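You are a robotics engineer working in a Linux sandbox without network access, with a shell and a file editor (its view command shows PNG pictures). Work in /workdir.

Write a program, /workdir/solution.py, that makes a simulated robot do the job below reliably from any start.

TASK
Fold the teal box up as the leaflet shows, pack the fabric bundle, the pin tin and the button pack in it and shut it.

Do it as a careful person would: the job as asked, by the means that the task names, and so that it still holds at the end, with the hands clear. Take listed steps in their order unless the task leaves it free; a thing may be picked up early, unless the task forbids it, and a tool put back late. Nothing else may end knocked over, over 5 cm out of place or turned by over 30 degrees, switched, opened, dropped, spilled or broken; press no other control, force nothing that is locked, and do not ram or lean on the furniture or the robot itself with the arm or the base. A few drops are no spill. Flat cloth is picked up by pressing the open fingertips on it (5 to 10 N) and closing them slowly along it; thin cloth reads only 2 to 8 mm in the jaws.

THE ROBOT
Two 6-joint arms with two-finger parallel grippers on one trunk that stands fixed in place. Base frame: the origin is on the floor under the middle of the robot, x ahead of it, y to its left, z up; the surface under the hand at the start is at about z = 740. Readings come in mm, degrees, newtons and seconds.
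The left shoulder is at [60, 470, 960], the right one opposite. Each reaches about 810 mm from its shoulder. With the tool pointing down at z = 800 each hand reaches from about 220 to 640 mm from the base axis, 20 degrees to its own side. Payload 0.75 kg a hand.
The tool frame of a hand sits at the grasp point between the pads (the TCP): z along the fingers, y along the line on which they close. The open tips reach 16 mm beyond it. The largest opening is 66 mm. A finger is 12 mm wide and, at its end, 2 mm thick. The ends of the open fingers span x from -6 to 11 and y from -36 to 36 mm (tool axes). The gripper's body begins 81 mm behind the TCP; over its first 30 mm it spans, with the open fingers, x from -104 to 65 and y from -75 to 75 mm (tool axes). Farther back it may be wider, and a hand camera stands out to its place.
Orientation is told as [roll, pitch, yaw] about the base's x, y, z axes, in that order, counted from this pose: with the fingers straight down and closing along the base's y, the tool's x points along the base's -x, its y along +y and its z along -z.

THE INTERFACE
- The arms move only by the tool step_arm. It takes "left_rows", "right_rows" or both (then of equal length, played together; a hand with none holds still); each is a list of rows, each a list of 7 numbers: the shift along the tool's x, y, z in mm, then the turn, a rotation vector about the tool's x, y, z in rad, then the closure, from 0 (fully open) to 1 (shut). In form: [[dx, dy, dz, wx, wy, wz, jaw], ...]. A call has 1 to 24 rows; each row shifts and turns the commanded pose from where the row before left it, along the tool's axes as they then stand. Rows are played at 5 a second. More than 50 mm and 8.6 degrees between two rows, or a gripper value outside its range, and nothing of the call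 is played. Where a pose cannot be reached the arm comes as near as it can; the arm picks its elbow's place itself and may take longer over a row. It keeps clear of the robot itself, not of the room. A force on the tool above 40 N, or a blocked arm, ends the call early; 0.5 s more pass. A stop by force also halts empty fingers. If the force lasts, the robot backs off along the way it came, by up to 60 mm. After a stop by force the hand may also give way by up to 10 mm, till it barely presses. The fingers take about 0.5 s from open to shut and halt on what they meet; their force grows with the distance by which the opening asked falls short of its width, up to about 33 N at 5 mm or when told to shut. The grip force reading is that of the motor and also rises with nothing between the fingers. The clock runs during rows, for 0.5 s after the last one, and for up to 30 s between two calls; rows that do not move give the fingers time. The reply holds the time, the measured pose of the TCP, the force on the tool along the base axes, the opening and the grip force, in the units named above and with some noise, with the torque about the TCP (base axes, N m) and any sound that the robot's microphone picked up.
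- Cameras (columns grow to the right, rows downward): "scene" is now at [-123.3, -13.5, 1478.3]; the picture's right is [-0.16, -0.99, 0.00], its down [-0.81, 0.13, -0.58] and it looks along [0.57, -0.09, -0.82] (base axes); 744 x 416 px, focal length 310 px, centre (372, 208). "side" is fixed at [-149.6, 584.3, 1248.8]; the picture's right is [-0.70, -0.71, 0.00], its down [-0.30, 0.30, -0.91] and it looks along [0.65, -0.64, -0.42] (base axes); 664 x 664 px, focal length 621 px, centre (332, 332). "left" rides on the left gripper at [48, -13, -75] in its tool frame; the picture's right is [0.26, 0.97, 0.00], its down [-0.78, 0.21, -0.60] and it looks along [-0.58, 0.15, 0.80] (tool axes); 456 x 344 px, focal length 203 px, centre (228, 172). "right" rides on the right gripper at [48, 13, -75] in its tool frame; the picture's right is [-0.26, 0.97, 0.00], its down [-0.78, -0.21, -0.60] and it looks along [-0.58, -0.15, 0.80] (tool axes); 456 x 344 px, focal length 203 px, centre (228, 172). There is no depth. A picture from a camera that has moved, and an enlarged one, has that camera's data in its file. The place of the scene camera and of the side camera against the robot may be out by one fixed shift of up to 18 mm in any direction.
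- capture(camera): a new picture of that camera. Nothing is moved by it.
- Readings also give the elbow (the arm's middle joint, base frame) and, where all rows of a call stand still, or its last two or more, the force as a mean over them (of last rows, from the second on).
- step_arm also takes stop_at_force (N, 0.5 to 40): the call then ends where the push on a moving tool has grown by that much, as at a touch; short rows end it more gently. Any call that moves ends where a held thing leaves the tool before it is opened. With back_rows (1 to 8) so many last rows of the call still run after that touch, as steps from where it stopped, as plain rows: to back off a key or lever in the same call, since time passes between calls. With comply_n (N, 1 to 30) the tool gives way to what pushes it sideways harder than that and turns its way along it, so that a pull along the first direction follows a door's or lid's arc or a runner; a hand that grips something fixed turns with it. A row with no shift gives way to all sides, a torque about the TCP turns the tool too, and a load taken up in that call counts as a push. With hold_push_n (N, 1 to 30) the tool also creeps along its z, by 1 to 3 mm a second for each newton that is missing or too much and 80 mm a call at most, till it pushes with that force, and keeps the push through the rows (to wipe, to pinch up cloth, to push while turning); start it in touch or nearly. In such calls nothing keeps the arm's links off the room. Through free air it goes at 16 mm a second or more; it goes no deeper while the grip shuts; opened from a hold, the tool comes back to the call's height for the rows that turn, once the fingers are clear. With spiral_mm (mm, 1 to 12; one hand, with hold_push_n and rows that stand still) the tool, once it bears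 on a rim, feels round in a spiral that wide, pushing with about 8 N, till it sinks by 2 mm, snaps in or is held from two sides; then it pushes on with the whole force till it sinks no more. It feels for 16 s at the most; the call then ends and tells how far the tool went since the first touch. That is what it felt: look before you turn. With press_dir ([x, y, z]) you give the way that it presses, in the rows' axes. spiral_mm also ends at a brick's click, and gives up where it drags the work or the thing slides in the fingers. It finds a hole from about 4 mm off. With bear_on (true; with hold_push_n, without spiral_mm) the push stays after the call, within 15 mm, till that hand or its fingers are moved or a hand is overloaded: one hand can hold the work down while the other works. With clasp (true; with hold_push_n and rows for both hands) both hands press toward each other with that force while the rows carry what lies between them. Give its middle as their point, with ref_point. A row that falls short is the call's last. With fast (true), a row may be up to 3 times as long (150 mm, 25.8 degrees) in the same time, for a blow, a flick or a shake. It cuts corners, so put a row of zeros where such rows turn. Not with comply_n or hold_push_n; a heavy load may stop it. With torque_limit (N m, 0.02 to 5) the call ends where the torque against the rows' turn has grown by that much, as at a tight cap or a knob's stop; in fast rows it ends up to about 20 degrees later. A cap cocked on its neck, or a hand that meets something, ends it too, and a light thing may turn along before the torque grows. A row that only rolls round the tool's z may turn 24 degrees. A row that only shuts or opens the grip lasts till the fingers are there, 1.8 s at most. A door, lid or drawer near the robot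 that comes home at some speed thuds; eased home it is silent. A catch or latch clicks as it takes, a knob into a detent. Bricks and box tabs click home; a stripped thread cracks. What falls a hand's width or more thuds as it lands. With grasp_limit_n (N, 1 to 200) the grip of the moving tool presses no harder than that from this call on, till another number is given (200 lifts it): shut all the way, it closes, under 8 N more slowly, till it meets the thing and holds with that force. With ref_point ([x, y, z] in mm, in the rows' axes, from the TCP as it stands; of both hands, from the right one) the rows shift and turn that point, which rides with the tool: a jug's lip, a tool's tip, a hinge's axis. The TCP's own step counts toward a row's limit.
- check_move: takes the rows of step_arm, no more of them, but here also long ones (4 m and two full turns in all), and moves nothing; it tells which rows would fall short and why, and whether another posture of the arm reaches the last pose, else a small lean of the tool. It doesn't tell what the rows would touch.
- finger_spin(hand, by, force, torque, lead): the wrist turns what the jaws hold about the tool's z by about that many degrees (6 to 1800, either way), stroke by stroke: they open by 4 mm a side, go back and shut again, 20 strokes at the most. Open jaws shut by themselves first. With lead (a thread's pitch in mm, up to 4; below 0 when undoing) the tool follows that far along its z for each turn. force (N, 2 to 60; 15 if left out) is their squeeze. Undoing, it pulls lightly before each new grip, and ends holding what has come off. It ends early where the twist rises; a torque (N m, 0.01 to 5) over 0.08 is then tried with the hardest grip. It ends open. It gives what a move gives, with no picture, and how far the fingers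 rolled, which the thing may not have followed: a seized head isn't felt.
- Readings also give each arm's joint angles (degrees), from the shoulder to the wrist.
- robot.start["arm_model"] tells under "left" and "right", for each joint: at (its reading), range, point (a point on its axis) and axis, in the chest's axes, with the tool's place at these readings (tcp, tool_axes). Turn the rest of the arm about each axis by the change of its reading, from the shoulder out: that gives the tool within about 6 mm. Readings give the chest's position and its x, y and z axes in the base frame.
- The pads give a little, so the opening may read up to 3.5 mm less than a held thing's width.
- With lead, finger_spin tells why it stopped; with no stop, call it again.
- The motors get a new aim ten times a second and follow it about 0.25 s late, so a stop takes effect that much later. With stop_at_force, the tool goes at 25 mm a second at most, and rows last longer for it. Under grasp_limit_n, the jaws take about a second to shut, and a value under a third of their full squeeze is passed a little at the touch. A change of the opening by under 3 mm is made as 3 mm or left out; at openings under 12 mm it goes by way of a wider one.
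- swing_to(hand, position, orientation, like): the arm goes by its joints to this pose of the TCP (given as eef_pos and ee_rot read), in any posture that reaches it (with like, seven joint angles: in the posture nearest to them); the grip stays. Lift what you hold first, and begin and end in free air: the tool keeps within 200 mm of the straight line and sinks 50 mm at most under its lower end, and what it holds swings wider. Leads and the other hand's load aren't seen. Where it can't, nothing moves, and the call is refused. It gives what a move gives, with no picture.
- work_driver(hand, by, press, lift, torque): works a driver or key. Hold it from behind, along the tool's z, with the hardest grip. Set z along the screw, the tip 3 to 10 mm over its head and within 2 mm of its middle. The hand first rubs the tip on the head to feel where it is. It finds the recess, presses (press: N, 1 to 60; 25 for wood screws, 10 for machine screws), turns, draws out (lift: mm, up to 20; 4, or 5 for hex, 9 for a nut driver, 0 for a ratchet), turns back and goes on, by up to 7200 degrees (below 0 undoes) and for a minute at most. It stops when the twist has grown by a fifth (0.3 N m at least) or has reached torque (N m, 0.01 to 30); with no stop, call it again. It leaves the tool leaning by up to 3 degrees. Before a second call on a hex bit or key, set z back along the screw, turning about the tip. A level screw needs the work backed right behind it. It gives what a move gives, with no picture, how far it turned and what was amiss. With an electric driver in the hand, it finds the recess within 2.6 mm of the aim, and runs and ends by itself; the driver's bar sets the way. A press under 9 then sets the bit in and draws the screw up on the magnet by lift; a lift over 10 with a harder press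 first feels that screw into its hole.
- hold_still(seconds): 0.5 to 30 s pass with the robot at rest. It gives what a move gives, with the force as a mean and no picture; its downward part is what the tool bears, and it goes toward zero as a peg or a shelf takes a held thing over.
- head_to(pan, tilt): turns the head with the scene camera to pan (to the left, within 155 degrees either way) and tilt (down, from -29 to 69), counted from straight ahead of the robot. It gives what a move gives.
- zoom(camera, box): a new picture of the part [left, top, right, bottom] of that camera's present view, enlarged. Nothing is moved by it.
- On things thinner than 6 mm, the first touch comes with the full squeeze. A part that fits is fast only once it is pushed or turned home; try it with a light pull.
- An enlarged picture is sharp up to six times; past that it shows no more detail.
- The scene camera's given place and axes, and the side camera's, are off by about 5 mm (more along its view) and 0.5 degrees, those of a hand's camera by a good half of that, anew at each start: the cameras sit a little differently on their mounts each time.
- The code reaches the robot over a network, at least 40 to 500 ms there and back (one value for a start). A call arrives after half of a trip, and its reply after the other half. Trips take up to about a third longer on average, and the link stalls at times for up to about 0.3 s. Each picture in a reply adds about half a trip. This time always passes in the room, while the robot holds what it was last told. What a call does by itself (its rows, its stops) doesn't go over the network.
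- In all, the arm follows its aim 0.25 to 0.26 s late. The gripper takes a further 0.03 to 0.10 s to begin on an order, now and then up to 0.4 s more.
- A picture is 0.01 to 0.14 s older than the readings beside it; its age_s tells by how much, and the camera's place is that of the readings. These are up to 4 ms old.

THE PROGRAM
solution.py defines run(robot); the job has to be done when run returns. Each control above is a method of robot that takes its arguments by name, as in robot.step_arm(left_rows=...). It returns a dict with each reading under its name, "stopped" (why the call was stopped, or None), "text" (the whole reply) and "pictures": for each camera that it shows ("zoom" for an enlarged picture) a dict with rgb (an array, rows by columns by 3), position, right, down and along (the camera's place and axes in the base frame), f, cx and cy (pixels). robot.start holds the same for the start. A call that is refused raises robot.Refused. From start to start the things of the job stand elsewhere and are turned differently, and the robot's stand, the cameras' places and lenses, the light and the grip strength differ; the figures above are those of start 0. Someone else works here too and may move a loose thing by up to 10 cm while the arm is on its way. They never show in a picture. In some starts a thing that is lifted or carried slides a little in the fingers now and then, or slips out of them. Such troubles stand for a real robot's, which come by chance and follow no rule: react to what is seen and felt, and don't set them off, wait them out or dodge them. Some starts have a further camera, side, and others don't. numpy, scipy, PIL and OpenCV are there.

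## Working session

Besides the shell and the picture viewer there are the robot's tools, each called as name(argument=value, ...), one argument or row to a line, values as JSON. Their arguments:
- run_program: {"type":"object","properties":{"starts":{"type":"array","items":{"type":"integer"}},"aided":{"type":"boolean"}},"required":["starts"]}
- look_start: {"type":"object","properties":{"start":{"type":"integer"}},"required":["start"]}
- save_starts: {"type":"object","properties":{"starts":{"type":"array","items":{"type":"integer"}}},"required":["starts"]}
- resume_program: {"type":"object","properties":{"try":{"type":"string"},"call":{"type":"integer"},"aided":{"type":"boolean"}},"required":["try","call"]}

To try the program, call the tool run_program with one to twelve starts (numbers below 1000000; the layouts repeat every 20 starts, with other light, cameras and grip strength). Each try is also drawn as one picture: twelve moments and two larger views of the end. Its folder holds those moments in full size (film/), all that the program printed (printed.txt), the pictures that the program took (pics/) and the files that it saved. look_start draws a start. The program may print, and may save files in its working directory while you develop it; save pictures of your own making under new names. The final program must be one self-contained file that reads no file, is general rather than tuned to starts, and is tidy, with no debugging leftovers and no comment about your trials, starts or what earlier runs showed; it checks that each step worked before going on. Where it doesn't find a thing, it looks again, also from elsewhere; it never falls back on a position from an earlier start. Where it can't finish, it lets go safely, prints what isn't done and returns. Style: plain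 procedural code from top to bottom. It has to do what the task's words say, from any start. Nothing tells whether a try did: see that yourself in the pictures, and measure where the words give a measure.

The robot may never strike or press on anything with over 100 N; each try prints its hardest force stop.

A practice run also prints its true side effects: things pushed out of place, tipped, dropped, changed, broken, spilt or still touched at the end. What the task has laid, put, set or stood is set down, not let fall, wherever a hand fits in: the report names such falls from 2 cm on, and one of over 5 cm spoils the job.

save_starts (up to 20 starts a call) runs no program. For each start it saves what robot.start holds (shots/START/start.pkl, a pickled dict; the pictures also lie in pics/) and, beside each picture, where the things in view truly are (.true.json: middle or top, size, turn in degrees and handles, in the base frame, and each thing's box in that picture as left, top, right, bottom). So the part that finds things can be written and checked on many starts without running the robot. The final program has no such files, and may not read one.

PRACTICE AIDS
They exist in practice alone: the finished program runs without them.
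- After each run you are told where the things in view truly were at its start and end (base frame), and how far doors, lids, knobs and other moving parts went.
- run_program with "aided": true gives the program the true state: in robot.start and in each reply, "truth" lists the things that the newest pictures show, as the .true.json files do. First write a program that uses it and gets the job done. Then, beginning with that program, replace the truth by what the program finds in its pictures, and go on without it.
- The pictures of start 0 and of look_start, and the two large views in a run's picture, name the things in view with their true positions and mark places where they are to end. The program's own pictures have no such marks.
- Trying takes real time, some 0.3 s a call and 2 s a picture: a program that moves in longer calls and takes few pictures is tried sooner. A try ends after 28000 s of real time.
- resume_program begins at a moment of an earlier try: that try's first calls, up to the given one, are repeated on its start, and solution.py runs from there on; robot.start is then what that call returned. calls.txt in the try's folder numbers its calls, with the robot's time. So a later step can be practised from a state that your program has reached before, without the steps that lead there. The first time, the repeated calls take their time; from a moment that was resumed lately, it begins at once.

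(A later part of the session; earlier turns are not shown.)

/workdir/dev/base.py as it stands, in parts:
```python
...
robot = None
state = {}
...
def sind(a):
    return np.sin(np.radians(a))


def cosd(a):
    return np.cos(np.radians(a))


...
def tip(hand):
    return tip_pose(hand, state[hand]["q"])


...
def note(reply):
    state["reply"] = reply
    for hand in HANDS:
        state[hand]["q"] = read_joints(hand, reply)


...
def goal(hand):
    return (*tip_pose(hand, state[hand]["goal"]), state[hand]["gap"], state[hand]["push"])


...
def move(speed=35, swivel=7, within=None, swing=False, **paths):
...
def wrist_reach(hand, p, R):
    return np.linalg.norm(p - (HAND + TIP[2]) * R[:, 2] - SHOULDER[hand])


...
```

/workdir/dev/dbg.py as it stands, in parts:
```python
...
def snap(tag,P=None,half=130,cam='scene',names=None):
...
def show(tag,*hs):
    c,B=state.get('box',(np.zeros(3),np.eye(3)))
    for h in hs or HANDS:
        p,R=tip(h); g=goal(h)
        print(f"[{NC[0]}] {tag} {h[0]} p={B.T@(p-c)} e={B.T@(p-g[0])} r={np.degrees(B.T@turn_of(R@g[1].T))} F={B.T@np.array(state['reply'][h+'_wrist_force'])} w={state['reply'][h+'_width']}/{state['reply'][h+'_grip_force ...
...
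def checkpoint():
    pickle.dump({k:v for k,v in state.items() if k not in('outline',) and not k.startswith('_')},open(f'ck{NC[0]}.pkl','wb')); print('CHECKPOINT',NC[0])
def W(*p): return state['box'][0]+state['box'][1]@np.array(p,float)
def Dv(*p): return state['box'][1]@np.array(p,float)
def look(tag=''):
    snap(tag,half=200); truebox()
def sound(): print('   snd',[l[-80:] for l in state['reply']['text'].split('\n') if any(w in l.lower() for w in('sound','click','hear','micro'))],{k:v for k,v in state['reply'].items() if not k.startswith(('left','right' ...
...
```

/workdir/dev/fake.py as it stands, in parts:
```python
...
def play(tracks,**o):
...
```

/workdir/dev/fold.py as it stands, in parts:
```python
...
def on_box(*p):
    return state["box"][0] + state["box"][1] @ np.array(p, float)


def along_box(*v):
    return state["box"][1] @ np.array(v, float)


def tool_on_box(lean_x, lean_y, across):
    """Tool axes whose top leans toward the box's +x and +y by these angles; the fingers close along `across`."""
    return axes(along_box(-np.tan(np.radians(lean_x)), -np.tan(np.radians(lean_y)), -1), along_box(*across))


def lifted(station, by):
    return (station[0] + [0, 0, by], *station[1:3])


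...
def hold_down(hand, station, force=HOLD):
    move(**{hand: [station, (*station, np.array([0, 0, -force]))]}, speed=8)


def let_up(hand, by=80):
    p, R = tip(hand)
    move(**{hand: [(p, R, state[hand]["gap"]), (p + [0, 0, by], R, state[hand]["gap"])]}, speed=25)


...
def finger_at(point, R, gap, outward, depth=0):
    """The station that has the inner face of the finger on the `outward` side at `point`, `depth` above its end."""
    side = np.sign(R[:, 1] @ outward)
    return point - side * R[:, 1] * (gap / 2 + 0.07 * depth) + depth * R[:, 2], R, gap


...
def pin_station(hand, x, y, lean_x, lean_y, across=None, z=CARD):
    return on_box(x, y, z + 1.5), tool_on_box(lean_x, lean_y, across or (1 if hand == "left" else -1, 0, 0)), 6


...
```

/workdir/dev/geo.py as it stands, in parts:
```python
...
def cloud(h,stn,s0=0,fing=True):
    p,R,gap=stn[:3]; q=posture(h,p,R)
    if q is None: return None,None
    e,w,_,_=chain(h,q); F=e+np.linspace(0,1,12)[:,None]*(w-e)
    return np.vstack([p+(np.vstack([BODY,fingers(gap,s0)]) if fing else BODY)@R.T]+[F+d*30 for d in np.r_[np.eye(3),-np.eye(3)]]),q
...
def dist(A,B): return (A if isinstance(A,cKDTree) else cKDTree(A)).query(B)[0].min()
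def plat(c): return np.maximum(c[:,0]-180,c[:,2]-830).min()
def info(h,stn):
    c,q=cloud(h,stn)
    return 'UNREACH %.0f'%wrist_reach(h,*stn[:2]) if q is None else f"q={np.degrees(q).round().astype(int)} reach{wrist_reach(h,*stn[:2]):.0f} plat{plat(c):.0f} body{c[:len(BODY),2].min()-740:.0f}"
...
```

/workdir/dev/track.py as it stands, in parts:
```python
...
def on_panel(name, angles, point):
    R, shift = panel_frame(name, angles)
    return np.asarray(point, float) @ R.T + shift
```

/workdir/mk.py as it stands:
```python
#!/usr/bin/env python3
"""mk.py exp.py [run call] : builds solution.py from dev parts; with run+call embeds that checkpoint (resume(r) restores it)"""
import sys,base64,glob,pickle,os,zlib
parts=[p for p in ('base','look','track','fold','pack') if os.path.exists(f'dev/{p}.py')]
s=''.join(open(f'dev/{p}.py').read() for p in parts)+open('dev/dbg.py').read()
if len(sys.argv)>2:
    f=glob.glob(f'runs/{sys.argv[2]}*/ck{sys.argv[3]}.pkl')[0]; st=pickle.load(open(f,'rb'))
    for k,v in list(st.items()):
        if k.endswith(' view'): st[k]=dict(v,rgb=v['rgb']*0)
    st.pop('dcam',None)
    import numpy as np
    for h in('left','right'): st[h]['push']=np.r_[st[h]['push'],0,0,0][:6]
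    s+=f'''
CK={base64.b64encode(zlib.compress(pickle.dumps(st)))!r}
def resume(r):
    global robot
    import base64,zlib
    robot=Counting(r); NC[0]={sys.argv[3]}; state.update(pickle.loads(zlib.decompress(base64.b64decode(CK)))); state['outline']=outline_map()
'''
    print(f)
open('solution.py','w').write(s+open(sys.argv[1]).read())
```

resume_program(
  try="033_start7",
  call=286,
  aided=true,
)

```text
start 7: the program ran to its end; ended at 579 s after 16 calls; force stops 0; side effects: none; picture: runs/034_start7/film.png
truly, at the start (base frame, mm): teal box middle [336.0, -103.0, 741.0], turned -126.0 degrees; fabric bundle middle [247.0, 299.0, 749.0], turned 159.0 degrees; teal box inside top [337.0, -104.0, 743.0], turned -126.0 degrees; pin tin middle [349.0, 299.0, 749.0], turned 171.0 degrees; button pack middle [464.0, 263.0, 749.0], turned 75.0 degrees; teal box front wall middle [245.0, -37.0, 741.0], turned to -0.0 degrees (shut 90.0, open 0.0); teal box left front ear middle [308.0, 50.0, 741.0], turned to -0.0 degrees (shut 90.0, open 0.0); teal box wall top middle [222.0, -20.0, 741.0], turned to -0.0 degrees (shut 90.0, open 0.0); teal box inner wall middle [199.0, -3.0, 741.0], turned to -0.0 degrees (shut 90.0, open 0.0); teal box left side middle [399.0, -17.0, 741.0], turned to -0.0 degrees (shut 90.0, open 0.0); teal box right front ear middle [182.0, -123.0, 741.0], turned to -0.0 degrees (shut 90.0, open 0.0); teal box right side middle [272.0, -190.0, 741.0], turned to -0.0 degrees (shut 90.0, open 0.0); teal box back wall middle [426.0, -169.0, 741.0], turned to -0.0 degrees (shut 90.0, open 0.0); teal box left back ear middle [489.0, -83.0, 741.0], turned to 0.0 degrees (shut 90.0, open 0.0); thread cone middle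 [595.0, 615.0, 771.0], turned -90.0 degrees; teal box right back ear middle [362.0, -255.0, 741.0], turned to 0.0 degrees (shut 90.0, open 0.0)
truly, at the end (base frame, mm): teal box middle [408.0, -22.0, 742.0], turned -158.0 degrees; fabric bundle middle [247.0, 299.0, 749.0], turned 159.0 degrees; teal box inside top [409.0, -24.0, 743.0], turned -158.0 degrees; pin tin middle [349.0, 299.0, 749.0], turned 171.0 degrees; button pack middle [464.0, 263.0, 749.0], turned 75.0 degrees; teal box back wall middle [450.0, -127.0, 742.0], turned to 0.1 degrees (shut 90.0, open 0.0); teal box inner wall middle [372.0, 67.0, 802.0], turned to 56.5 degrees (shut 90.0, open 0.0); teal box right back ear middle [388.0, -132.0, 771.0], turned to 67.6 degrees (shut 90.0, open 0.0); teal box left back ear middle [497.0, -88.0, 770.0], turned to 67.6 degrees (shut 90.0, open 0.0); teal box wall top middle [364.0, 87.0, 785.0], turned to 38.8 degrees (shut 90.0, open 0.0); teal box front wall middle [370.0, 73.0, 762.0], turned to 51.9 degrees (shut 90.0, open 0.0); teal box right front ear middle [323.0, 37.0, 771.0], turned to 82.5 degrees (shut 90.0, open 0.0); teal box left front ear middle [427.0, 79.0, 770.0], turned to 82.2 degrees (shut 90.0, open 0.0); teal box lid middle [490.0, -226.0, 742.0], turned to -0.1 degrees (shut 90.0, open 0.0); teal box right side middle [329.0, -54.0, 767.0], turned to 80.6 degrees (shut 90.0, open 0.0); teal box left side middle [487.0, 9.0, 767.0], turned to 83.3 degrees (shut 90.0, open 0.0)
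truly, parts that move: teal box front wall turns from 90 (shut) to 0 (open) degrees: -0 at the start, -0 to 90.9 on the way, 51.9 at the end; teal box left front ear turns from 90 (shut) to 0 (open) degrees: -0 at the start, -0 to 92.9 on the way, 82.2 at the end; teal box wall top turns from 90 (shut) to 0 (open) degrees: -0 at the start, -0 to 71 on the way, 38.8 at the end; teal box inner wall turns from 90 (shut) to 0 (open) degrees: -0 at the start, -0 to 110.6 on the way, 56.5 at the end; teal box left side turns from 90 (shut) to 0 (open) degrees: -0 at the start, -0 to 92 on the way, 83.3 at the end; teal box right front ear turns from 90 (shut) to 0 (open) degrees: -0 at the start, -0 to 96.7 on the way, 82.5 at the end; teal box right side turns from 90 (shut) to 0 (open) degrees: -0 at the start, -0 to 88.2 on the way, 80.6 at the end; teal box back wall turns from 90 (shut) to 0 (open) degrees: -0 at the start, -0 to 0.1 on the way, 0.1 at the end
[287] 90 l p=[  -0.9 -107.3   61. ] e=[-0.9 -1.9 -0.2] r=[-0.  -0.4  0.2] F=[  3.2 -14.5   3.6] w=65.5/0.1
[289] : box [409.0, -27.0, 742.0] y-159.0 t0 WT=24 IW=8 FW=90 RBE=75 LBE=75 LFE=90 RFE=91 LS=89 RS=85
[290] 65 l p=[ -0.9 -96.7  51.6] e=[-0.9 -2.2  1.9] r=[0.1 0.1 0.2] F=[  3.3 -15.4   6.5] w=65.5/0.0
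[291] : box [409.0, -27.0, 741.0] y-159.0 t0 WT=59 FW=91 IW=13 RBE=75 LBE=75 LFE=91 RFE=95 LS=89 RS=85
[292] 88 l p=[ -1.9 -92.5  45.9] e=[-1.9 -0.6  5.1] r=[ 0.4  0.1 -0.1] F=[  3.9 -15.8  10.1] w=65.8/0.0
[293] : box [409.0, -27.0, 741.0] y-159.0 t0 WT=70 FW=91 IW=23 LFE=91 RBE=74 LBE=74 RFE=97 LS=90 RS=86
[294] 45 l p=[ -1.9 -73.7  36. ] e=[-1.9  1.6  5.9] r=[0.9 0.1 0. ] F=[  2.4 -11.    5.3] w=35.5/1.3
[295] : box [409.0, -26.0, 741.0] y-159.0 t0 WT=71 IW=56 FW=90 LFE=90 RFE=93 LBE=72 RBE=72 LS=91 RS=87
[297] 75 l p=[  0.2 -80.   20.1] e=[ 0.2 -0.9  1.8] r=[ 0.  -0.6  0.2] F=[  3.9 -17.9   1.7] w=20.0/2.3
[298] : box [409.0, -25.0, 742.0] y-158.0 t0 IW=95 FW=89 WT=68 LFE=90 RFE=90 LBE=66 RBE=67 LS=92 RS=88
   snd [] {}
[299] squeeze l p=[  0.3 -83.1  19.7] e=[0.3 0.2 7.7] r=[ 0.1 -0.6  0.2] F=[-1.1  0.5  8.4] w=8.5/21.0
   snd [] {}
[300] : box [410.0, -27.0, 741.0] y-158.0 t0 IW=111 FW=90 WT=69 LFE=90 RFE=90 LBE=67 RBE=68 LS=92 RS=88
[302] rel: box [408.0, -22.0, 742.0] y-158.0 t0 IW=57 RBE=68 LBE=68 WT=39 FW=52 RFE=83 LFE=82 RS=81 LS=83
CHECKPOINT 302
```

```bash
cd /workdir
cat > dev/e21.py <<'E'
def run(r):
    resume(r)
    X=-30
    def P(fw,wt,iw,rr=28): return W(*on_panel('inner',{'front':fw,'top':wt,'inner':iw},(X,-144.4-rr,0)))
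    def f(p,lean,gap,finger=-1,F=(0,0)): return (*finger_at(p,tool_on_box(0,-lean,(0,-1,0)),gap,Dv(0,finger,0)),Dv(0,*F))
    let_up('right',40); pin=pin_station('right',0,45,0,20)
    move(right=[lifted(pin,75),lifted(pin,8)],within=2); hold_down('right',pin,14); look('pin')
    rr=18
    move(left=[f(P(45,13,5,rr),24,66,1,F=(.5,0)),f(P(62,15,5,rr),24,66,1,F=(.7,0)),f(P(80,18,6,rr),24,66,1,F=(1,0)),f(P(90,25,8,rr),24,66,1,F=(1.2,-.3))],speed=5); show('90','left'); snap('',half=200)
    move(left=[f(P(90,45,10,rr),22,66,1,F=(1,-1)),f(P(90,65,12,rr),20,66,1,F=(.5,-1.5)),f(P(90,75,20,rr),18,66,1,F=(.5,-1.5))],speed=3); show('65','left'); snap('',half=200)
    let_up('right',70); look('off')
    top=(W(55,-82,55),tool_on_box(20,25,(-1,0,0)),6)
    move(right=lifted(top,16),within=1); show('above','right')
    move(right=[top,(*top,Dv(0,1,-8))],speed=3); show('8N','right'); snap('',half=200)
    move(right=[(*top,Dv(0,1,-18))]*2,speed=3); show('18N','right'); snap('',half=200)
    checkpoint()
    def g(wt,iw,lean,rr,clear=3):
        p=P(90,wt,iw,rr); y=(state['box'][1].T@(p-state['box'][0]))[1]
        return f(p,lean,(y+88+clear)/cosd(lean),1,F=(0,-1))
    move(left=[g(90,30,12,24,14),g(90,45,8,30,5)],speed=3); show('45','left'); snap('',half=200)
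    move(left=[g(90,60,4,34),g(90,75,0,36,1)],speed=3); show('75','left'); snap('',half=200); sound()
    R=tool_on_box(0,0,(0,-1,0))
    if abs(tip('left')[0][2]-goal('left')[0][2])<8:
        move(left=[(W(X,-83.3,15),R,0)]*4,grasp_limit_n=20); show('squeeze'); sound(); snap('',half=200)
    let_up('right',60)
    move(left=[(tip('left')[0],R,40),(W(X,-83.3,100),R,40)],grasp_limit_n=200); snap('rel',half=200)
    checkpoint()
E
python3 mk.py dev/e21.py 033_start7 286 && python3 dev/fake.py -v
```

```text
runs/033_start7/ck286.pkl
  let_up 740 n6 apart213 | r q4>62 reach522 plat185 dq3 body135 q=[ 40  40  72   6  67 107]
  run 855 n6 apart191 | r q4>54 reach520 plat178 dq6 body74 q=[39 48 75 25 54 95]
  hold_down 735 n6 apart191 | r q4>54 reach514 plat177 dq0 body66 q=[39 49 75 25 54 95]
  run 857 n26 apart89 | l q4>18 reach436 plat78 dq1 body100 q=[-45  30  99 -19  30 -48]
  run 858 n8 apart70 | l q4>31 reach465 plat139 dq1 body113 q=[-46  36  91 -11  38 -57]
  let_up 740 n7 apart70 | r q4>54 reach517 plat177 dq3 body66 q=[39 42 74 23 61 99]
! run 861 n5 apart16 | r q4>26 reach498 plat55 dq9 body109 q=[ 58  34  92  19  26 117]
! run 862 n9 apart16 | r q4>24 reach461 plat53 dq0 body93 q=[ 58  36  93  21  24 115]
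! run 863 n4 apart17 | r q4>24 reach461 plat53 dq0 body93 q=[ 58  36  93  21  24 115]
! run 868 n8 apart11 | l q4>39 reach516 plat148 dq2 body114 q=[-49  45  74  -3  54 -65]
! run 869 n5 apart12 | l q4>55 reach540 plat160 dq3 body115 q=[-50  51  65   0  65 -68]
! run 872 n4 apart12 | l q4>64 reach536 plat161 dq2 body112 q=[-49  50  66   0  64 -68]
! let_up 740 n8 apart12 | r q4>24 reach467 plat53 dq3 body93 q=[ 58  30  91  16  32 121]
! run 874 n4 apart12 | l q4>64 reach545 plat161 dq4 body112 q=[-49  43  63   0  74 -68]
calls 15
```

```bash
cd /workdir; cat > dev/g4.py <<'E'
import sys; sys.path.insert(0,'/workdir/dev')
from geo import *
def P(X,fw,wt,iw,rr): return on_box(*on_panel('inner',{'front':fw,'top':wt,'inner':iw},(X,-144.4-rr,0)))
for X,llx in((-30,0),(-45,0),(-45,-10),(45,10),(40,0)):
    def f(p,lean,gap): return finger_at(p,tool_on_box(llx,-lean,(0,-1,0)),gap,along_box(0,1,0))
    S=[f(P(X,90,75,20,18),18,66),f(P(X,90,90,45,30),8,38),f(P(X,90,90,80,36),0,12)]
    print(X,llx,[info('left',s) for s in S])
    A=cKDTree(np.vstack([cloud('left',s)[0] for s in S])); res=[]
    for x,lx,ly,ac in itertools.product((45,60,70) if X<0 else(-45,-60,-70),(0,10,20,30) if X<0 else (0,-10,-20),(15,25,35,45),((1,0,0),(-1,0,0),(0,1,0),(0,-1,0))):
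        s=(on_box(x,-82,55),tool_on_box(lx,ly,ac),6); c,q=cloud('right',s,8)
        if q is None or abs(q[4])<.28 or abs(q[5])>2.7 or wrist_reach('right',*s[:2])>578 or plat(c)<18: continue
        res.append((round(dist(A,c)),x,lx,ly,ac,np.degrees(q[3:]).round()))
    for ly in(15,25,35,45):
        for r in sorted([r for r in res if r[3]==ly],key=lambda r:-r[0])[:2]: print('   ',r)
E
python3 dev/g4.py
```

```text
-30 0 ['q=[-45  37  89 -14  40 -50] reach471 plat156 body113', 'q=[-48  46  73  -5  54 -60] reach518 plat165 body111', 'q=[-49  52  63   0  65 -64] reach543 plat168 body103']
    (37, 70, 30, 15, (1, 0, 0), array([-35.,  27.,  -4.]))
    (28, 70, 20, 15, (1, 0, 0), array([-11.,  33., -29.]))
    (27, 70, 20, 25, (1, 0, 0), array([  6.,  21., -44.]))
    (27, 70, 20, 25, (-1, 0, 0), array([  7.,  20., 135.]))
    (15, 60, 20, 35, (1, 0, 0), array([ 47.,  16., -83.]))
    (11, 70, 10, 35, (-1, 0, 0), array([48., 27., 94.]))
    (27, 70, 20, 45, (0, 1, 0), array([ 94.,  21., 127.]))
    (23, 70, 20, 45, (1, 0, 0), array([  92.,   21., -127.]))
-45 0 ['q=[-43  38  86 -14  41 -48] reach479 plat170 body113', 'q=[-46  47  71  -5  56 -59] reach525 plat177 body111', 'q=[-48  53  60   0  67 -63] reach550 plat168 body103']
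    (49, 70, 30, 15, (1, 0, 0), array([-35.,  27.,  -4.]))
    (42, 60, 30, 15, (1, 0, 0), array([-33.,  28.,  -7.]))
    (34, 70, 20, 25, (1, 0, 0), array([  6.,  21., -44.]))
    (34, 70, 20, 25, (-1, 0, 0), array([  7.,  20., 135.]))
    (30, 60, 20, 35, (1, 0, 0), array([ 47.,  16., -83.]))
    (25, 70, 10, 35, (1, 0, 0), array([ 46.,  28., -84.]))
    (38, 70, 20, 45, (1, 0, 0), array([  92.,   21., -127.]))
    (38, 70, 20, 45, (-1, 0, 0), array([94., 21., 51.]))
-45 -10 ['q=[-40  42  80 -23  51 -43] reach498 plat184 body107', 'q=[-43  51  63 -14  65 -53] reach544 plat187 body109', 'q=[-44  58  51  -9  76 -57] reach568 plat173 body102']
    (60, 70, 30, 15, (1, 0, 0), array([-35.,  27.,  -4.]))
    (55, 70, 30, 15, (0, -1, 0), array([-35.,  27.,  78.]))
    (40, 70, 20, 25, (1, 0, 0), array([  6.,  21., -44.]))
    (40, 70, 20, 25, (-1, 0, 0), array([  7.,  20., 135.]))
    (37, 60, 20, 35, (1, 0, 0), array([ 47.,  16., -83.]))
    (31, 45, 20, 35, (1, 0, 0), array([ 45.,  18., -82.]))
    (46, 70, 20, 45, (-1, 0, 0), array([94., 21., 51.]))
    (46, 70, 20, 45, (0, 1, 0), array([ 94.,  21., 127.]))
45 10 ['q=[-57  31 101   8  28 -77] reach428 plat69 body107', 'q=[-60  39  87  11  44 -81] reach478 plat76 body99', 'q=[-61  44  78  12  55 -82] reach504 plat78 body90']
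    (3, -45, 0, 35, (-1, 0, 0), array([ 35.,  58., 106.]))
    (1, -45, 0, 35, (0, -1, 0), array([35., 59., 17.]))
    (5, -60, 0, 45, (-1, 0, 0), array([49., 56., 95.]))
    (4, -60, 0, 45, (0, -1, 0), array([48., 57.,  6.]))
40 0 ['q=[-53  32  98 -12  34 -58] reach440 plat88 body113', 'q=[-55  41  83  -4  49 -68] reach490 plat97 body111', 'q=[-56  46  74   0  60 -71] reach516 plat101 body103']
    (2, -45, 0, 35, (1, 0, 0), array([ 35.,  59., -73.]))
    (1, -45, 0, 35, (-1, 0, 0), array([ 35.,  58., 106.]))
    (4, -60, 0, 45, (0, -1, 0), array([48., 57.,  6.]))
    (3, -60, 0, 45, (1, 0, 0), array([ 48.,  57., -84.]))
```

```bash
cd /workdir; python3 - <<'E'
s=open('dev/e21.py').read()
s=s.replace("X=-30","X=-45").replace("tool_on_box(0,-lean,","tool_on_box(-6,-lean,").replace("R=tool_on_box(0,0,(0,-1,0))","R=tool_on_box(-6,0,(0,-1,0))")
s=s.replace("pin_station('right',0,45,0,20)","pin_station('right',10,45,5,20,(1,0,0))").replace("move(right=[lifted(pin,75),lifted(pin,8)],within=2)","move(right=lifted(pin,85),swing=True); move(right=lifted(pin,8),within=2)")
s=s.replace("top=(W(55,-82,55),tool_on_box(20,25,(-1,0,0)),6)","top=(W(66,-82,55),tool_on_box(22,16,(1,0,0)),2)")
open('dev/e21.py','w').write(s)
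E
python3 mk.py dev/e21.py 033_start7 286 && python3 dev/fake.py
```

```text
runs/033_start7/ck286.pkl
! run 861 n5 apart48 | r q4>31 reach478 plat44 dq15 body124 q=[ 63  34  90  -5  31 -39]
calls 16
```

resume_program(
  try="033_start7",
  call=286,
  aided=true,
)

```text
start 7: the program ran to its end; ended at 602 s after 29 calls; force stops 0; side effects: none; picture: runs/035_start7/film.png
truly, at the start (base frame, mm): teal box middle [336.0, -103.0, 741.0], turned -126.0 degrees; fabric bundle middle [247.0, 299.0, 749.0], turned 159.0 degrees; teal box inside top [337.0, -104.0, 743.0], turned -126.0 degrees; pin tin middle [349.0, 299.0, 749.0], turned 171.0 degrees; button pack middle [464.0, 263.0, 749.0], turned 75.0 degrees; teal box front wall middle [245.0, -37.0, 741.0], turned to -0.0 degrees (shut 90.0, open 0.0); teal box left front ear middle [308.0, 50.0, 741.0], turned to -0.0 degrees (shut 90.0, open 0.0); teal box wall top middle [222.0, -20.0, 741.0], turned to -0.0 degrees (shut 90.0, open 0.0); teal box inner wall middle [199.0, -3.0, 741.0], turned to -0.0 degrees (shut 90.0, open 0.0); teal box left side middle [399.0, -17.0, 741.0], turned to -0.0 degrees (shut 90.0, open 0.0); teal box right front ear middle [182.0, -123.0, 741.0], turned to -0.0 degrees (shut 90.0, open 0.0); teal box right side middle [272.0, -190.0, 741.0], turned to -0.0 degrees (shut 90.0, open 0.0); teal box back wall middle [426.0, -169.0, 741.0], turned to -0.0 degrees (shut 90.0, open 0.0); teal box left back ear middle [489.0, -83.0, 741.0], turned to 0.0 degrees (shut 90.0, open 0.0); thread cone middle [595.0, 615.0, 771.0], turned -90.0 degrees; teal box right back ear middle [362.0, -255.0, 741.0], turned to 0.0 degrees (shut 90.0, open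 0.0)
truly, at the end (base frame, mm): teal box middle [398.0, -20.0, 741.0], turned -165.0 degrees; fabric bundle middle [247.0, 299.0, 749.0], turned 159.0 degrees; pin tin middle [349.0, 299.0, 749.0], turned 171.0 degrees; button pack middle [464.0, 263.0, 749.0], turned 75.0 degrees; teal box inner wall middle [373.0, 73.0, 803.0], turned to 57.0 degrees (shut 90.0, open 0.0); teal box left front ear middle [429.0, 79.0, 770.0], turned to 82.5 degrees (shut 90.0, open 0.0); teal box right front ear middle [320.0, 49.0, 771.0], turned to 82.5 degrees (shut 90.0, open 0.0); teal box wall top middle [367.0, 93.0, 786.0], turned to 35.8 degrees (shut 90.0, open 0.0); teal box right side middle [315.0, -42.0, 767.0], turned to 80.6 degrees (shut 90.0, open 0.0); teal box front wall middle [371.0, 79.0, 762.0], turned to 53.2 degrees (shut 90.0, open 0.0); teal box left side middle [479.0, 2.0, 767.0], turned to 83.3 degrees (shut 90.0, open 0.0); teal box right back ear middle [365.0, -122.0, 771.0], turned to 75.7 degrees (shut 90.0, open 0.0); teal box left back ear middle [477.0, -92.0, 770.0], turned to 75.4 degrees (shut 90.0, open 0.0); teal box back wall middle [427.0, -128.0, 741.0], turned to 0.0 degrees (shut 90.0, open 0.0); teal box right lid wing middle [363.0, -260.0, 742.0], turned to 1.2 degrees (shut 90.0, open 0.0); teal box lid middle [455.0, -231.0, 741.0], turned to -0.0 degrees (shut 90.0, open 0.0)
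truly, parts that move: teal box front wall turns from 90 (shut) to 0 (open) degrees: -0 at the start, -0 to 93.3 on the way, 53.2 at the end; teal box left front ear turns from 90 (shut) to 0 (open) degrees: -0 at the start, -0 to 111 on the way, 82.5 at the end; teal box wall top turns from 90 (shut) to 0 (open) degrees: -0 at the start, -0 to 64.5 on the way, 35.8 at the end; teal box inner wall turns from 90 (shut) to 0 (open) degrees: -0 at the start, -0 to 105.1 on the way, 57 at the end; teal box left side turns from 90 (shut) to 0 (open) degrees: -0 at the start, -0 to 88.4 on the way, 83.3 at the end; teal box right front ear turns from 90 (shut) to 0 (open) degrees: -0 at the start, -0 to 110.7 on the way, 82.5 at the end; teal box right side turns from 90 (shut) to 0 (open) degrees: -0 at the start, -0 to 87.7 on the way, 80.6 at the end; teal box back wall turns from 90 (shut) to 0 (open) degrees: -0 at the start, -0 to -0 on the way, 0 at the end
[292] pin: box [410.0, -25.0, 741.0] y-159.0 t0 RBE=76 IW=4 LBE=75 RS=81 WT=13 LS=83 FW=49 LFE=81 RFE=82
[294] 90 l p=[ -43.5 -105.6   62.5] e=[ 0.1 -0.2  1.2] r=[ 0.5 -0.2  0.3] F=[  5.4 -13.9   2.9] w=65.8/0.0
[295] : box [410.0, -26.0, 741.0] y-159.0 t0 LFE=95 WT=22 RBE=76 IW=7 FW=91 LBE=75 RS=79 LS=81 RFE=94
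[296] 65 l p=[-44.4 -91.9  51.9] e=[-0.5  1.7  7.7] r=[ 1.   0.2 -0.3] F=[  6.5 -14.5   9.9] w=65.8/0.1
[297] : box [410.0, -26.0, 741.0] y-159.0 t0 LFE=110 WT=57 RBE=76 FW=93 IW=14 LBE=75 RS=81 LS=80 RFE=110
[299] off: box [410.0, -26.0, 741.0] y-159.0 t0 LFE=111 WT=59 FW=93 IW=14 RBE=76 LBE=75 RS=81 LS=81 RFE=110
[304] above r p=[ 65.4 -81.6  70.1] e=[-0.6  0.4 -0.9] r=[-0.  -0.  -0.2] F=[-9.4 -7.7 -4.4] w=2.2/0.1
[305] 8N r p=[ 64.  -82.7  60.4] e=[-2.  -0.7  5.4] r=[-0.6  0.4 -0.4] F=[-4.6 -7.1 11.6] w=1.5/0.0
[306] : box [389.0, -18.0, 741.0] y-174.0 t0 WT=64 LFE=111 RFE=111 FW=92 IW=24 RS=85 LS=85 RBE=76 LBE=75 RLW=1
[307] 18N r p=[ 66.7 -80.5  57.4] e=[0.7 1.5 2.4] r=[-0.1 -0.2 -0.5] F=[-10.6 -11.   18.5] w=0.8/0.1
[308] : box [388.0, -20.0, 741.0] y-173.0 t0 LFE=111 WT=62 RFE=110 FW=92 IW=31 RS=86 LS=86 RBE=76 LBE=75 RLW=1
CHECKPOINT 308
[309] 45 l p=[-45.8 -69.6  50.6] e=[-1.   5.8 20.5] r=[ 2.2  0.5 -0.4] F=[  7.6 -19.   20.3] w=35.0/0.1
[310] : box [389.0, -22.0, 741.0] y-173.0 t0 LFE=110 RFE=110 WT=62 IW=37 FW=91 RS=87 LS=87 RBE=76 LBE=75 RLW=1
[311] 75 l p=[-45.9 -75.   26.3] e=[-0.9  4.2  8. ] r=[ 1.3  0.2 -0.2] F=[  5.  -11.6   7.2] w=19.0/3.6
[312] : box [391.0, -27.0, 741.0] y-171.0 t0 LFE=90 RFE=90 IW=104 WT=63 FW=89 RS=87 LS=87 RBE=76 LBE=75 RLW=1
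   snd [] {}
[315] rel: box [398.0, -20.0, 741.0] y-165.0 t0 IW=57 LFE=82 RFE=82 WT=36 RS=81 FW=53 LS=83 RBE=76 LBE=75 RLW=1
CHECKPOINT 315
```

```bash
cd /workdir
cat > dev/e22.py <<'E'
def run(r):
    resume(r); look()
    pin=pin_station('left',-30,-30,0,-30)
    R=tool_on_box(15,12,(-1,0,0))
    def S(a,F=1.,rad=40,d=None):
        p=W(*on_panel('near side',{'near side':a},(81.5+rad,10,0)))
        d=a if d is None else d
        return (*finger_at(p,R,20,Dv(1,0,0)),F*Dv(-sind(d),0,cosd(d)))
    move(left=lifted(pin,80),right=lifted(S(60),70),swing=True)
    move(left=lifted(pin,8),right=S(60,0),within=1)
    hold_down('left',pin,15)
    for F in (6,12,18,26):
        move(right=[S(a) for a in(80,100,120,138)],speed=6)
        move(right=[S(142,F,d=158)]*2,speed=3); note(robot.hold_still(seconds=3)); show(f'F{F}','right'); snap('',half=200)
        note(robot.hold_still(seconds=6)); snap('held',half=200)
        move(right=[S(138,0),S(110,0),S(85,0),S(65,0)],speed=8); snap('rel',half=200)
    move(right=lifted(S(65),70)); let_up('left'); look('end')
    checkpoint()
E
python3 mk.py dev/e22.py 025_start7 196 && python3 dev/fake.py
```

```text
runs/025_start7/ck196.pkl
calls 17
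```

resume_program(
  try="025_start7",
  call=196,
  aided=true,
)

```text
start 7: the program ran to its end; ended at 483 s after 44 calls; force stops 0; side effects: none; picture: runs/036_start7/film.png
truly, at the start (base frame, mm): teal box middle [336.0, -103.0, 741.0], turned -126.0 degrees; fabric bundle middle [247.0, 299.0, 749.0], turned 159.0 degrees; teal box inside top [337.0, -104.0, 743.0], turned -126.0 degrees; pin tin middle [349.0, 299.0, 749.0], turned 171.0 degrees; button pack middle [464.0, 263.0, 749.0], turned 75.0 degrees; teal box front wall middle [245.0, -37.0, 741.0], turned to -0.0 degrees (shut 90.0, open 0.0); teal box left front ear middle [308.0, 50.0, 741.0], turned to -0.0 degrees (shut 90.0, open 0.0); teal box wall top middle [222.0, -20.0, 741.0], turned to -0.0 degrees (shut 90.0, open 0.0); teal box inner wall middle [199.0, -3.0, 741.0], turned to -0.0 degrees (shut 90.0, open 0.0); teal box left side middle [399.0, -17.0, 741.0], turned to -0.0 degrees (shut 90.0, open 0.0); teal box right front ear middle [182.0, -123.0, 741.0], turned to -0.0 degrees (shut 90.0, open 0.0); teal box right side middle [272.0, -190.0, 741.0], turned to -0.0 degrees (shut 90.0, open 0.0); teal box back wall middle [426.0, -169.0, 741.0], turned to -0.0 degrees (shut 90.0, open 0.0); teal box left back ear middle [489.0, -83.0, 741.0], turned to 0.0 degrees (shut 90.0, open 0.0); thread cone middle [595.0, 615.0, 771.0], turned -90.0 degrees; teal box right back ear middle [362.0, -255.0, 741.0], turned to 0.0 degrees (shut 90.0, open 0.0)
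truly, at the end (base frame, mm): teal box middle [413.0, -27.0, 742.0], turned -158.0 degrees; fabric bundle middle [247.0, 299.0, 749.0], turned 159.0 degrees; teal box inside top [413.0, -28.0, 743.0], turned -158.0 degrees; pin tin middle [349.0, 299.0, 749.0], turned 171.0 degrees; button pack middle [464.0, 263.0, 749.0], turned 75.0 degrees; teal box right side middle [335.0, -58.0, 767.0], turned to 84.7 degrees (shut 90.0, open 0.0); teal box left side middle [491.0, 5.0, 767.0], turned to 82.5 degrees (shut 90.0, open 0.0); teal box left front ear middle [450.0, 110.0, 767.0], turned to -1.2 degrees (shut 90.0, open 0.0); teal box front wall middle [370.0, 78.0, 742.0], turned to 0.1 degrees (shut 90.0, open 0.0); teal box right back ear middle [356.0, -162.0, 765.0], turned to -42.1 degrees (shut 90.0, open 0.0); teal box wall top middle [360.0, 104.0, 742.0], turned to -0.1 degrees (shut 90.0, open 0.0); teal box right front ear middle [277.0, 32.0, 765.0], turned to -42.1 degrees (shut 90.0, open 0.0); teal box inner wall middle [349.0, 131.0, 742.0], turned to 0.0 degrees (shut 90.0, open 0.0); teal box left back ear middle [534.0, -98.0, 767.0], turned to -1.1 degrees (shut 90.0, open 0.0); teal box back wall middle [455.0, -131.0, 742.0], turned to 0.0 degrees (shut 90.0, open 0.0); teal box right lid wing middle [407.0, -269.0, 742.0], turned to 1.3 degrees (shut 90.0, open 0.0)
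truly, parts that move: teal box front wall turns from 90 (shut) to 0 (open) degrees: -0 at the start, -0 to 0.1 on the way, 0.1 at the end; teal box left front ear turns from 90 (shut) to 0 (open) degrees: -0 at the start, -1.2 to -0 on the way, -1.2 at the end; teal box wall top turns from 90 (shut) to 0 (open) degrees: -0 at the start, -0.1 to -0 on the way, -0.1 at the end; teal box inner wall turns from 90 (shut) to 0 (open) degrees: -0 at the start, -0 to -0 on the way, 0 at the end; teal box left side turns from 90 (shut) to 0 (open) degrees: -0 at the start, -0 to 82.5 on the way, 82.5 at the end; teal box right front ear turns from 90 (shut) to 0 (open) degrees: -0 at the start, -74.4 to -0 on the way, -42.1 at the end; teal box right side turns from 90 (shut) to 0 (open) degrees: -0 at the start, -0 to 159.6 on the way, 84.7 at the end; teal box back wall turns from 90 (shut) to 0 (open) degrees: -0 at the start, -0 to -0 on the way, 0 at the end
[198] : box [411.0, -27.0, 742.0] y-159.0 t0 RS=80 LS=82 LFE=-1 RBE=-1 RFE=-1 LBE=-1 RLW=1
[208] F6 r p=[40.9 12.  29.5] e=[-0.3  1.4 -0.3] r=[ 0.2 -0.2 -0.2] F=[16.1  3.9  9.8] w=20.5/0.9
[209] : box [411.0, -27.0, 741.0] y-159.0 t0 RS=142 LS=82 LFE=-1 RBE=-17 RFE=-17 LBE=-1
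[211] held: box [411.0, -26.0, 741.0] y-159.0 t0 RS=142 LS=82 LFE=-1 RBE=-17 RFE=-17 LBE=-1
[213] rel: box [411.0, -26.0, 741.0] y-159.0 t0 RS=85 LS=82 LFE=-1 RBE=-6 RFE=-6 LBE=-1 RLW=1
[216] F12 r p=[39.3 12.6 28.7] e=[-2.   2.1 -1.1] r=[ 0.1  0.5 -0. ] F=[11.8 -2.7 12.4] w=20.2/0.8
[217] : box [411.0, -26.0, 741.0] y-159.0 t0 RS=145 LS=82 LFE=-1 RBE=-24 RFE=-24 LBE=-1
[219] held: box [411.0, -26.0, 741.0] y-159.0 t0 RS=145 LS=82 LFE=-1 RBE=-25 RFE=-25 LBE=-1
[221] rel: box [411.0, -26.0, 741.0] y-159.0 t0 RS=86 LS=82 LFE=-1 RBE=-11 RFE=-11 LBE=-1 RLW=1
[224] F18 r p=[37.9 15.4 25.7] e=[-3.4  4.9 -4. ] r=[ 0.8  0.4 -0.1] F=[11.5 -7.2 12.6] w=20.5/0.8
[225] : box [412.0, -26.0, 741.0] y-159.0 t0 RS=149 LS=82 RBE=-38 LFE=-1 RFE=-38 LBE=-1
[227] held: box [412.0, -26.0, 741.0] y-158.0 t0 RS=153 LS=82 RBE=-53 LFE=-1 RFE=-54 LBE=-1
[229] rel: box [412.0, -26.0, 741.0] y-158.0 t0 RS=86 LS=82 LFE=-1 RBE=-27 RFE=-27 LBE=-1 RLW=1
[232] F26 r p=[34.9 27.1 19.4] e=[ -6.4  16.6 -10.4] r=[ 1.5  0.2 -0.5] F=[13.9 -7.  15. ] w=20.2/1.6
[233] : box [412.0, -26.0, 741.0] y-158.0 t0 RS=160 RBE=-74 LS=82 LFE=-1 RFE=-74 LBE=-1
[235] held: box [412.0, -26.0, 741.0] y-158.0 t0 RS=160 RBE=-74 LS=82 LFE=-1 RFE=-74 LBE=-1
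[237] rel: box [412.0, -26.0, 741.0] y-158.0 t0 RS=85 LS=82 LFE=-1 RBE=-42 RFE=-42 LBE=-1 RLW=1
[240] end: box [413.0, -27.0, 742.0] y-158.0 t0 RS=85 LS=82 LFE=-1 RBE=-42 RFE=-42 LBE=-1 RLW=1
CHECKPOINT 240
```

```bash
cd /workdir
cat > dev/e23.py <<'E'
def run(r):
    resume(r)
    move(right=[goal('right')]*4); look()
    def s(x,y,z,lx,ly,roll,gap,F=(0,0,0)):
        ac=(-cosd(roll),-sind(roll),0)
        return (*finger_at(W(x,y,z),tool_on_box(lx,ly,ac),gap,-Dv(*ac)),Dv(*F))
    A=lambda x,y,z,gap,F=(0,0,0): s(x,y,z,-28,-24,0,gap,F)
    move(left=lifted(goal('left'),45)); move(left=A(-42,-185,125,66),swing=True); move(left=A(-42,-172,56,66),within=2)
    move(left=[A(-42,-140,58,66,(0,.5,0)),A(-42,-110,71,66,(0,.7,0)),A(-42,-80,71,66,(0,1.2,-.3))],speed=5); show('90','left'); snap('',half=200)
    move(left=[A(-40,-70,68,66,(0,1,-1)),A(-35,-68,66,52,(1,1,-1)),A(-35,-68,66,52,(1,1,-1))],speed=3); show('side','left'); snap('',half=200)
    move(left=[A(-35,-62,60,52,(1,.5,-2)),A(-35,-60,51,52,(1,0,-2.5))],speed=3); show('top','left'); snap('',half=200)
    move(left=[A(-35,-58,44,52,(1,0,-2))],speed=3); show('35','left'); snap('',half=200)
    checkpoint()
    F=(0,0,-2)
    move(left=[s(-38,-58,43,-24,-22,10,66,F),s(-44,-58,42,-18,-18,45,66,F),s(-44,-58,41,-8,-12,90,56,F)],speed=5); show('rolled','left'); snap('',half=200)
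    move(left=[s(-44,-58,34,-6,-8,90,34,F),s(-44,-62,24,-6,-4,90,28,F),s(-44,-69,17,-6,0,90,20,F)],speed=3); show('75','left'); snap('',half=200); sound()
    R=tool_on_box(-6,0,(0,-1,0))
    if abs(tip('left')[0][2]-goal('left')[0][2])<8:
        move(left=[(W(-44,-83.3,15),R,0)]*2+[(W(-44,-83.3,12),R,0)]*3,grasp_limit_n=20); show('squeeze','left'); sound(); snap('',half=200)
    move(left=[(tip('left')[0],R,40),(W(-44,-83.3,100),R,40)],grasp_limit_n=200); snap('rel',half=200)
    checkpoint()
E
python3 mk.py dev/e23.py 029_start7 286 && python3 dev/fake.py
```

```text
runs/029_start7/ck286.pkl
calls 12
```

resume_program(
  try="029_start7",
  call=286,
  aided=true,
)

```text
start 7: the program ran to its end; ended at 591 s after 24 calls; force stops 0; side effects: kit box right side is still touched; picture: runs/037_start7/film.png
truly, at the start (base frame, mm): teal box middle [336.0, -103.0, 741.0], turned -126.0 degrees; fabric bundle middle [247.0, 299.0, 749.0], turned 159.0 degrees; teal box inside top [337.0, -104.0, 743.0], turned -126.0 degrees; pin tin middle [349.0, 299.0, 749.0], turned 171.0 degrees; button pack middle [464.0, 263.0, 749.0], turned 75.0 degrees; teal box front wall middle [245.0, -37.0, 741.0], turned to -0.0 degrees (shut 90.0, open 0.0); teal box left front ear middle [308.0, 50.0, 741.0], turned to -0.0 degrees (shut 90.0, open 0.0); teal box wall top middle [222.0, -20.0, 741.0], turned to -0.0 degrees (shut 90.0, open 0.0); teal box inner wall middle [199.0, -3.0, 741.0], turned to -0.0 degrees (shut 90.0, open 0.0); teal box left side middle [399.0, -17.0, 741.0], turned to -0.0 degrees (shut 90.0, open 0.0); teal box right front ear middle [182.0, -123.0, 741.0], turned to -0.0 degrees (shut 90.0, open 0.0); teal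 box right side middle [272.0, -190.0, 741.0], turned to -0.0 degrees (shut 90.0, open 0.0); teal box back wall middle [426.0, -169.0, 741.0], turned to -0.0 degrees (shut 90.0, open 0.0); teal box left back ear middle [489.0, -83.0, 741.0], turned to 0.0 degrees (shut 90.0, open 0.0); thread cone middle [595.0, 615.0, 771.0], turned -90.0 degrees; teal box right back ear middle [362.0, -255.0, 741.0], turned to 0.0 degrees (shut 90.0, open 0.0)
truly, at the end (base frame, mm): teal box middle [405.0, -22.0, 742.0], turned -157.0 degrees; fabric bundle middle [247.0, 299.0, 749.0], turned 159.0 degrees; teal box inside top [406.0, -24.0, 743.0], turned -157.0 degrees; pin tin middle [349.0, 299.0, 749.0], turned 171.0 degrees; button pack middle [464.0, 263.0, 749.0], turned 75.0 degrees; teal box right side middle [330.0, -54.0, 767.0], turned to 89.5 degrees (shut 90.0, open 0.0); teal box right back ear middle [390.0, -123.0, 767.0], turned to 81.8 degrees (shut 90.0, open 0.0); teal box inner wall middle [367.0, 67.0, 805.0], turned to 35.0 degrees (shut 90.0, open 0.0); teal box left front ear middle [422.0, 80.0, 771.0], turned to 82.1 degrees (shut 90.0, open 0.0); teal box wall top middle [359.0, 86.0, 786.0], turned to 52.8 degrees (shut 90.0, open 0.0); teal box front wall middle [365.0, 72.0, 762.0], turned to 51.7 degrees (shut 90.0, open 0.0); teal box back wall middle [449.0, -125.0, 742.0], turned to 0.2 degrees (shut 90.0, open 0.0); teal box left side middle [483.0, 11.0, 767.0], turned to 83.3 degrees (shut 90.0, open 0.0); teal box right front ear middle [323.0, 35.0, 768.0], turned to 87.0 degrees (shut 90.0, open 0.0); teal box left back ear middle [492.0, -80.0, 770.0], turned to 81.3 degrees (shut 90.0, open 0.0); teal box right lid wing middle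 [404.0, -265.0, 742.0], turned to 1.3 degrees (shut 90.0, open 0.0)
truly, parts that move: teal box front wall turns from 90 (shut) to 0 (open) degrees: -0 at the start, -0 to 90.6 on the way, 51.7 at the end; teal box left front ear turns from 90 (shut) to 0 (open) degrees: -0 at the start, -0 to 92.1 on the way, 82.1 at the end; teal box wall top turns from 90 (shut) to 0 (open) degrees: -0 at the start, -0 to 96 on the way, 52.8 at the end; teal box inner wall turns from 90 (shut) to 0 (open) degrees: -0 at the start, -0 to 68.9 on the way, 35 at the end; teal box left side turns from 90 (shut) to 0 (open) degrees: -0 at the start, -0 to 92 on the way, 83.3 at the end; teal box right front ear turns from 90 (shut) to 0 (open) degrees: -0 at the start, -0 to 92.2 on the way, 87 at the end; teal box right side turns from 90 (shut) to 0 (open) degrees: -0 at the start, -0 to 90.7 on the way, 89.5 at the end; teal box back wall turns from 90 (shut) to 0 (open) degrees: -0 at the start, -0.2 to 0.2 on the way, 0.2 at the end
[289] : box [406.0, -23.0, 742.0] y-157.0 t0 IW=4 RS=90 RBE=82 WT=13 FW=39 LFE=81 RFE=86 LBE=81 LS=83 RLW=1
[295] 90 l p=[-69.  -73.6  55.6] e=[ 2.7  0.5 -2.2] r=[-0.1 -0.4 -0.2] F=[  9.1 -16.8   3.6] w=66.0/0.0
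[296] : box [409.0, -26.0, 741.0] y-159.0 t0 LFE=92 RS=90 RBE=82 WT=19 IW=5 FW=90 LS=81 RFE=90 LBE=81 RLW=1
[297] side l p=[-64.2 -66.4  55.9] e=[-5.8 -3.   0.3] r=[-0.   0.5  0.1] F=[-14.7   8.9  -2.9] w=53.0/1.9
[298] : box [410.0, -28.0, 742.0] y-160.0 t0 LFE=92 RS=90 RBE=82 WT=34 IW=11 FW=91 LS=92 RFE=92 LBE=81 RLW=1
[299] top l p=[-65.  -59.1  48.6] e=[-6.6 -3.7  8. ] r=[ 0.1  0.6 -0.4] F=[  3.4 -25.5  19.8] w=53.5/3.4
[300] : box [410.0, -29.0, 741.0] y-160.0 t0 LFE=92 RS=90 RBE=82 WT=68 IW=8 FW=91 LS=92 RFE=92 LBE=81 RLW=1
[301] 35 l p=[-66.  -55.8  48.5] e=[-7.6 -2.4 14.9] r=[ 0.5  0.6 -0.3] F=[  4.3 -29.8  23.9] w=53.8/4.6
[302] : box [411.0, -31.0, 741.0] y-161.0 t0 LFE=92 RS=91 RBE=82 WT=70 IW=9 FW=90 LS=92 RFE=90 LBE=81 RLW=1
CHECKPOINT 302
[303] rolled l p=[-42.6 -80.4  48.5] e=[ 0.6  4.9 13.2] r=[ 1.3  0.5 -0.3] F=[ 0.2 -0.6  3.6] w=55.5/1.5
[304] : box [411.0, -29.0, 742.0] y-160.0 t0 WT=76 LFE=90 RS=90 RBE=82 FW=89 IW=21 RFE=90 LS=92 LBE=81 RLW=1
[305] 75 l p=[-41.1 -75.   20.5] e=[2.9 4.  3.5] r=[ 0.7 -0.2 -0.2] F=[  6.6 -12.6   8.5] w=21.2/7.1
[306] : box [407.0, -24.0, 742.0] y-158.0 t0 LFE=90 IW=64 FW=89 WT=96 RS=90 RBE=82 LS=90 RFE=90 LBE=81 RLW=1
   snd [] {}
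[307] squeeze l p=[-40.1 -77.5  20.5] e=[3.9 5.8 8.5] r=[ 1.  -0.1 -0.1] F=[ 2.5 -0.6 12.6] w=20.0/18.8
   snd [] {}
[308] : box [406.0, -23.0, 742.0] y-158.0 t0 LFE=90 IW=69 FW=89 WT=92 RS=90 RBE=82 LS=90 RFE=90 LBE=81 RLW=1
[310] rel: box [405.0, -22.0, 742.0] y-157.0 t0 RS=90 RBE=82 IW=35 LFE=82 WT=53 FW=52 LS=83 RFE=87 LBE=81 RLW=1
CHECKPOINT 310
```

```bash
cd /workdir
cat > dev/e24.py <<'E'
def run(r):
    resume(r); look()
    def s(x,y,z,lx,ly,roll,gap,F=(0,0,0)):
        ac=(-cosd(roll),-sind(roll),0)
        return (*finger_at(W(x,y,z),tool_on_box(lx,ly,ac),gap,-Dv(*ac)),Dv(*F))
    F=(0,0,-1.5)
    move(left=[s(-38,-60,56,-28,-24,0,66,F)]*2,speed=5); show('open','left'); snap('',half=200)
    move(left=[s(-38,-60,54,-24,-22,10,66,F),s(-44,-60,54,-18,-18,45,66,F),s(-44,-60,52,-8,-12,90,56,F)],speed=5); show('rolled','left'); snap('',half=200)
    move(left=[s(-44,-58,42,-6,-10,90,44,F),s(-44,-58,34,-6,-8,90,34,F),s(-44,-62,26,-6,-4,90,28,F)],speed=3); show('55','left'); snap('',half=200)
    move(left=[s(-44,-68,24,-6,0,90,21),s(-44,-74,26,-6,0,90,15,(0,0,1))],speed=2); show('80','left'); snap('',half=200); sound()
    R=tool_on_box(-6,0,(0,-1,0))
    move(left=[(W(-44,-83.3,26),R,0)]*4,grasp_limit_n=12); show('squeeze','left'); sound(); snap('',half=200)
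    move(left=[(W(-44,-83.3,22),R,0,Dv(0,0,-12))]*3); show('down','left'); sound(); snap('',half=200)
    move(left=[(W(-44,-83.3,22),R,0,Dv(0,0,-22))]*3,grasp_limit_n=30); show('down2','left'); sound(); snap('',half=200)
    checkpoint()
    move(left=[(tip('left')[0],R,0),(tip('left')[0],R,40),(W(-44,-83.3,100),R,40)],grasp_limit_n=200); snap('rel',half=200)
    checkpoint()
E
python3 mk.py dev/e24.py 037_start7 302 && python3 dev/fake.py
```

```text
runs/037_start7/ck302.pkl
calls 8
```

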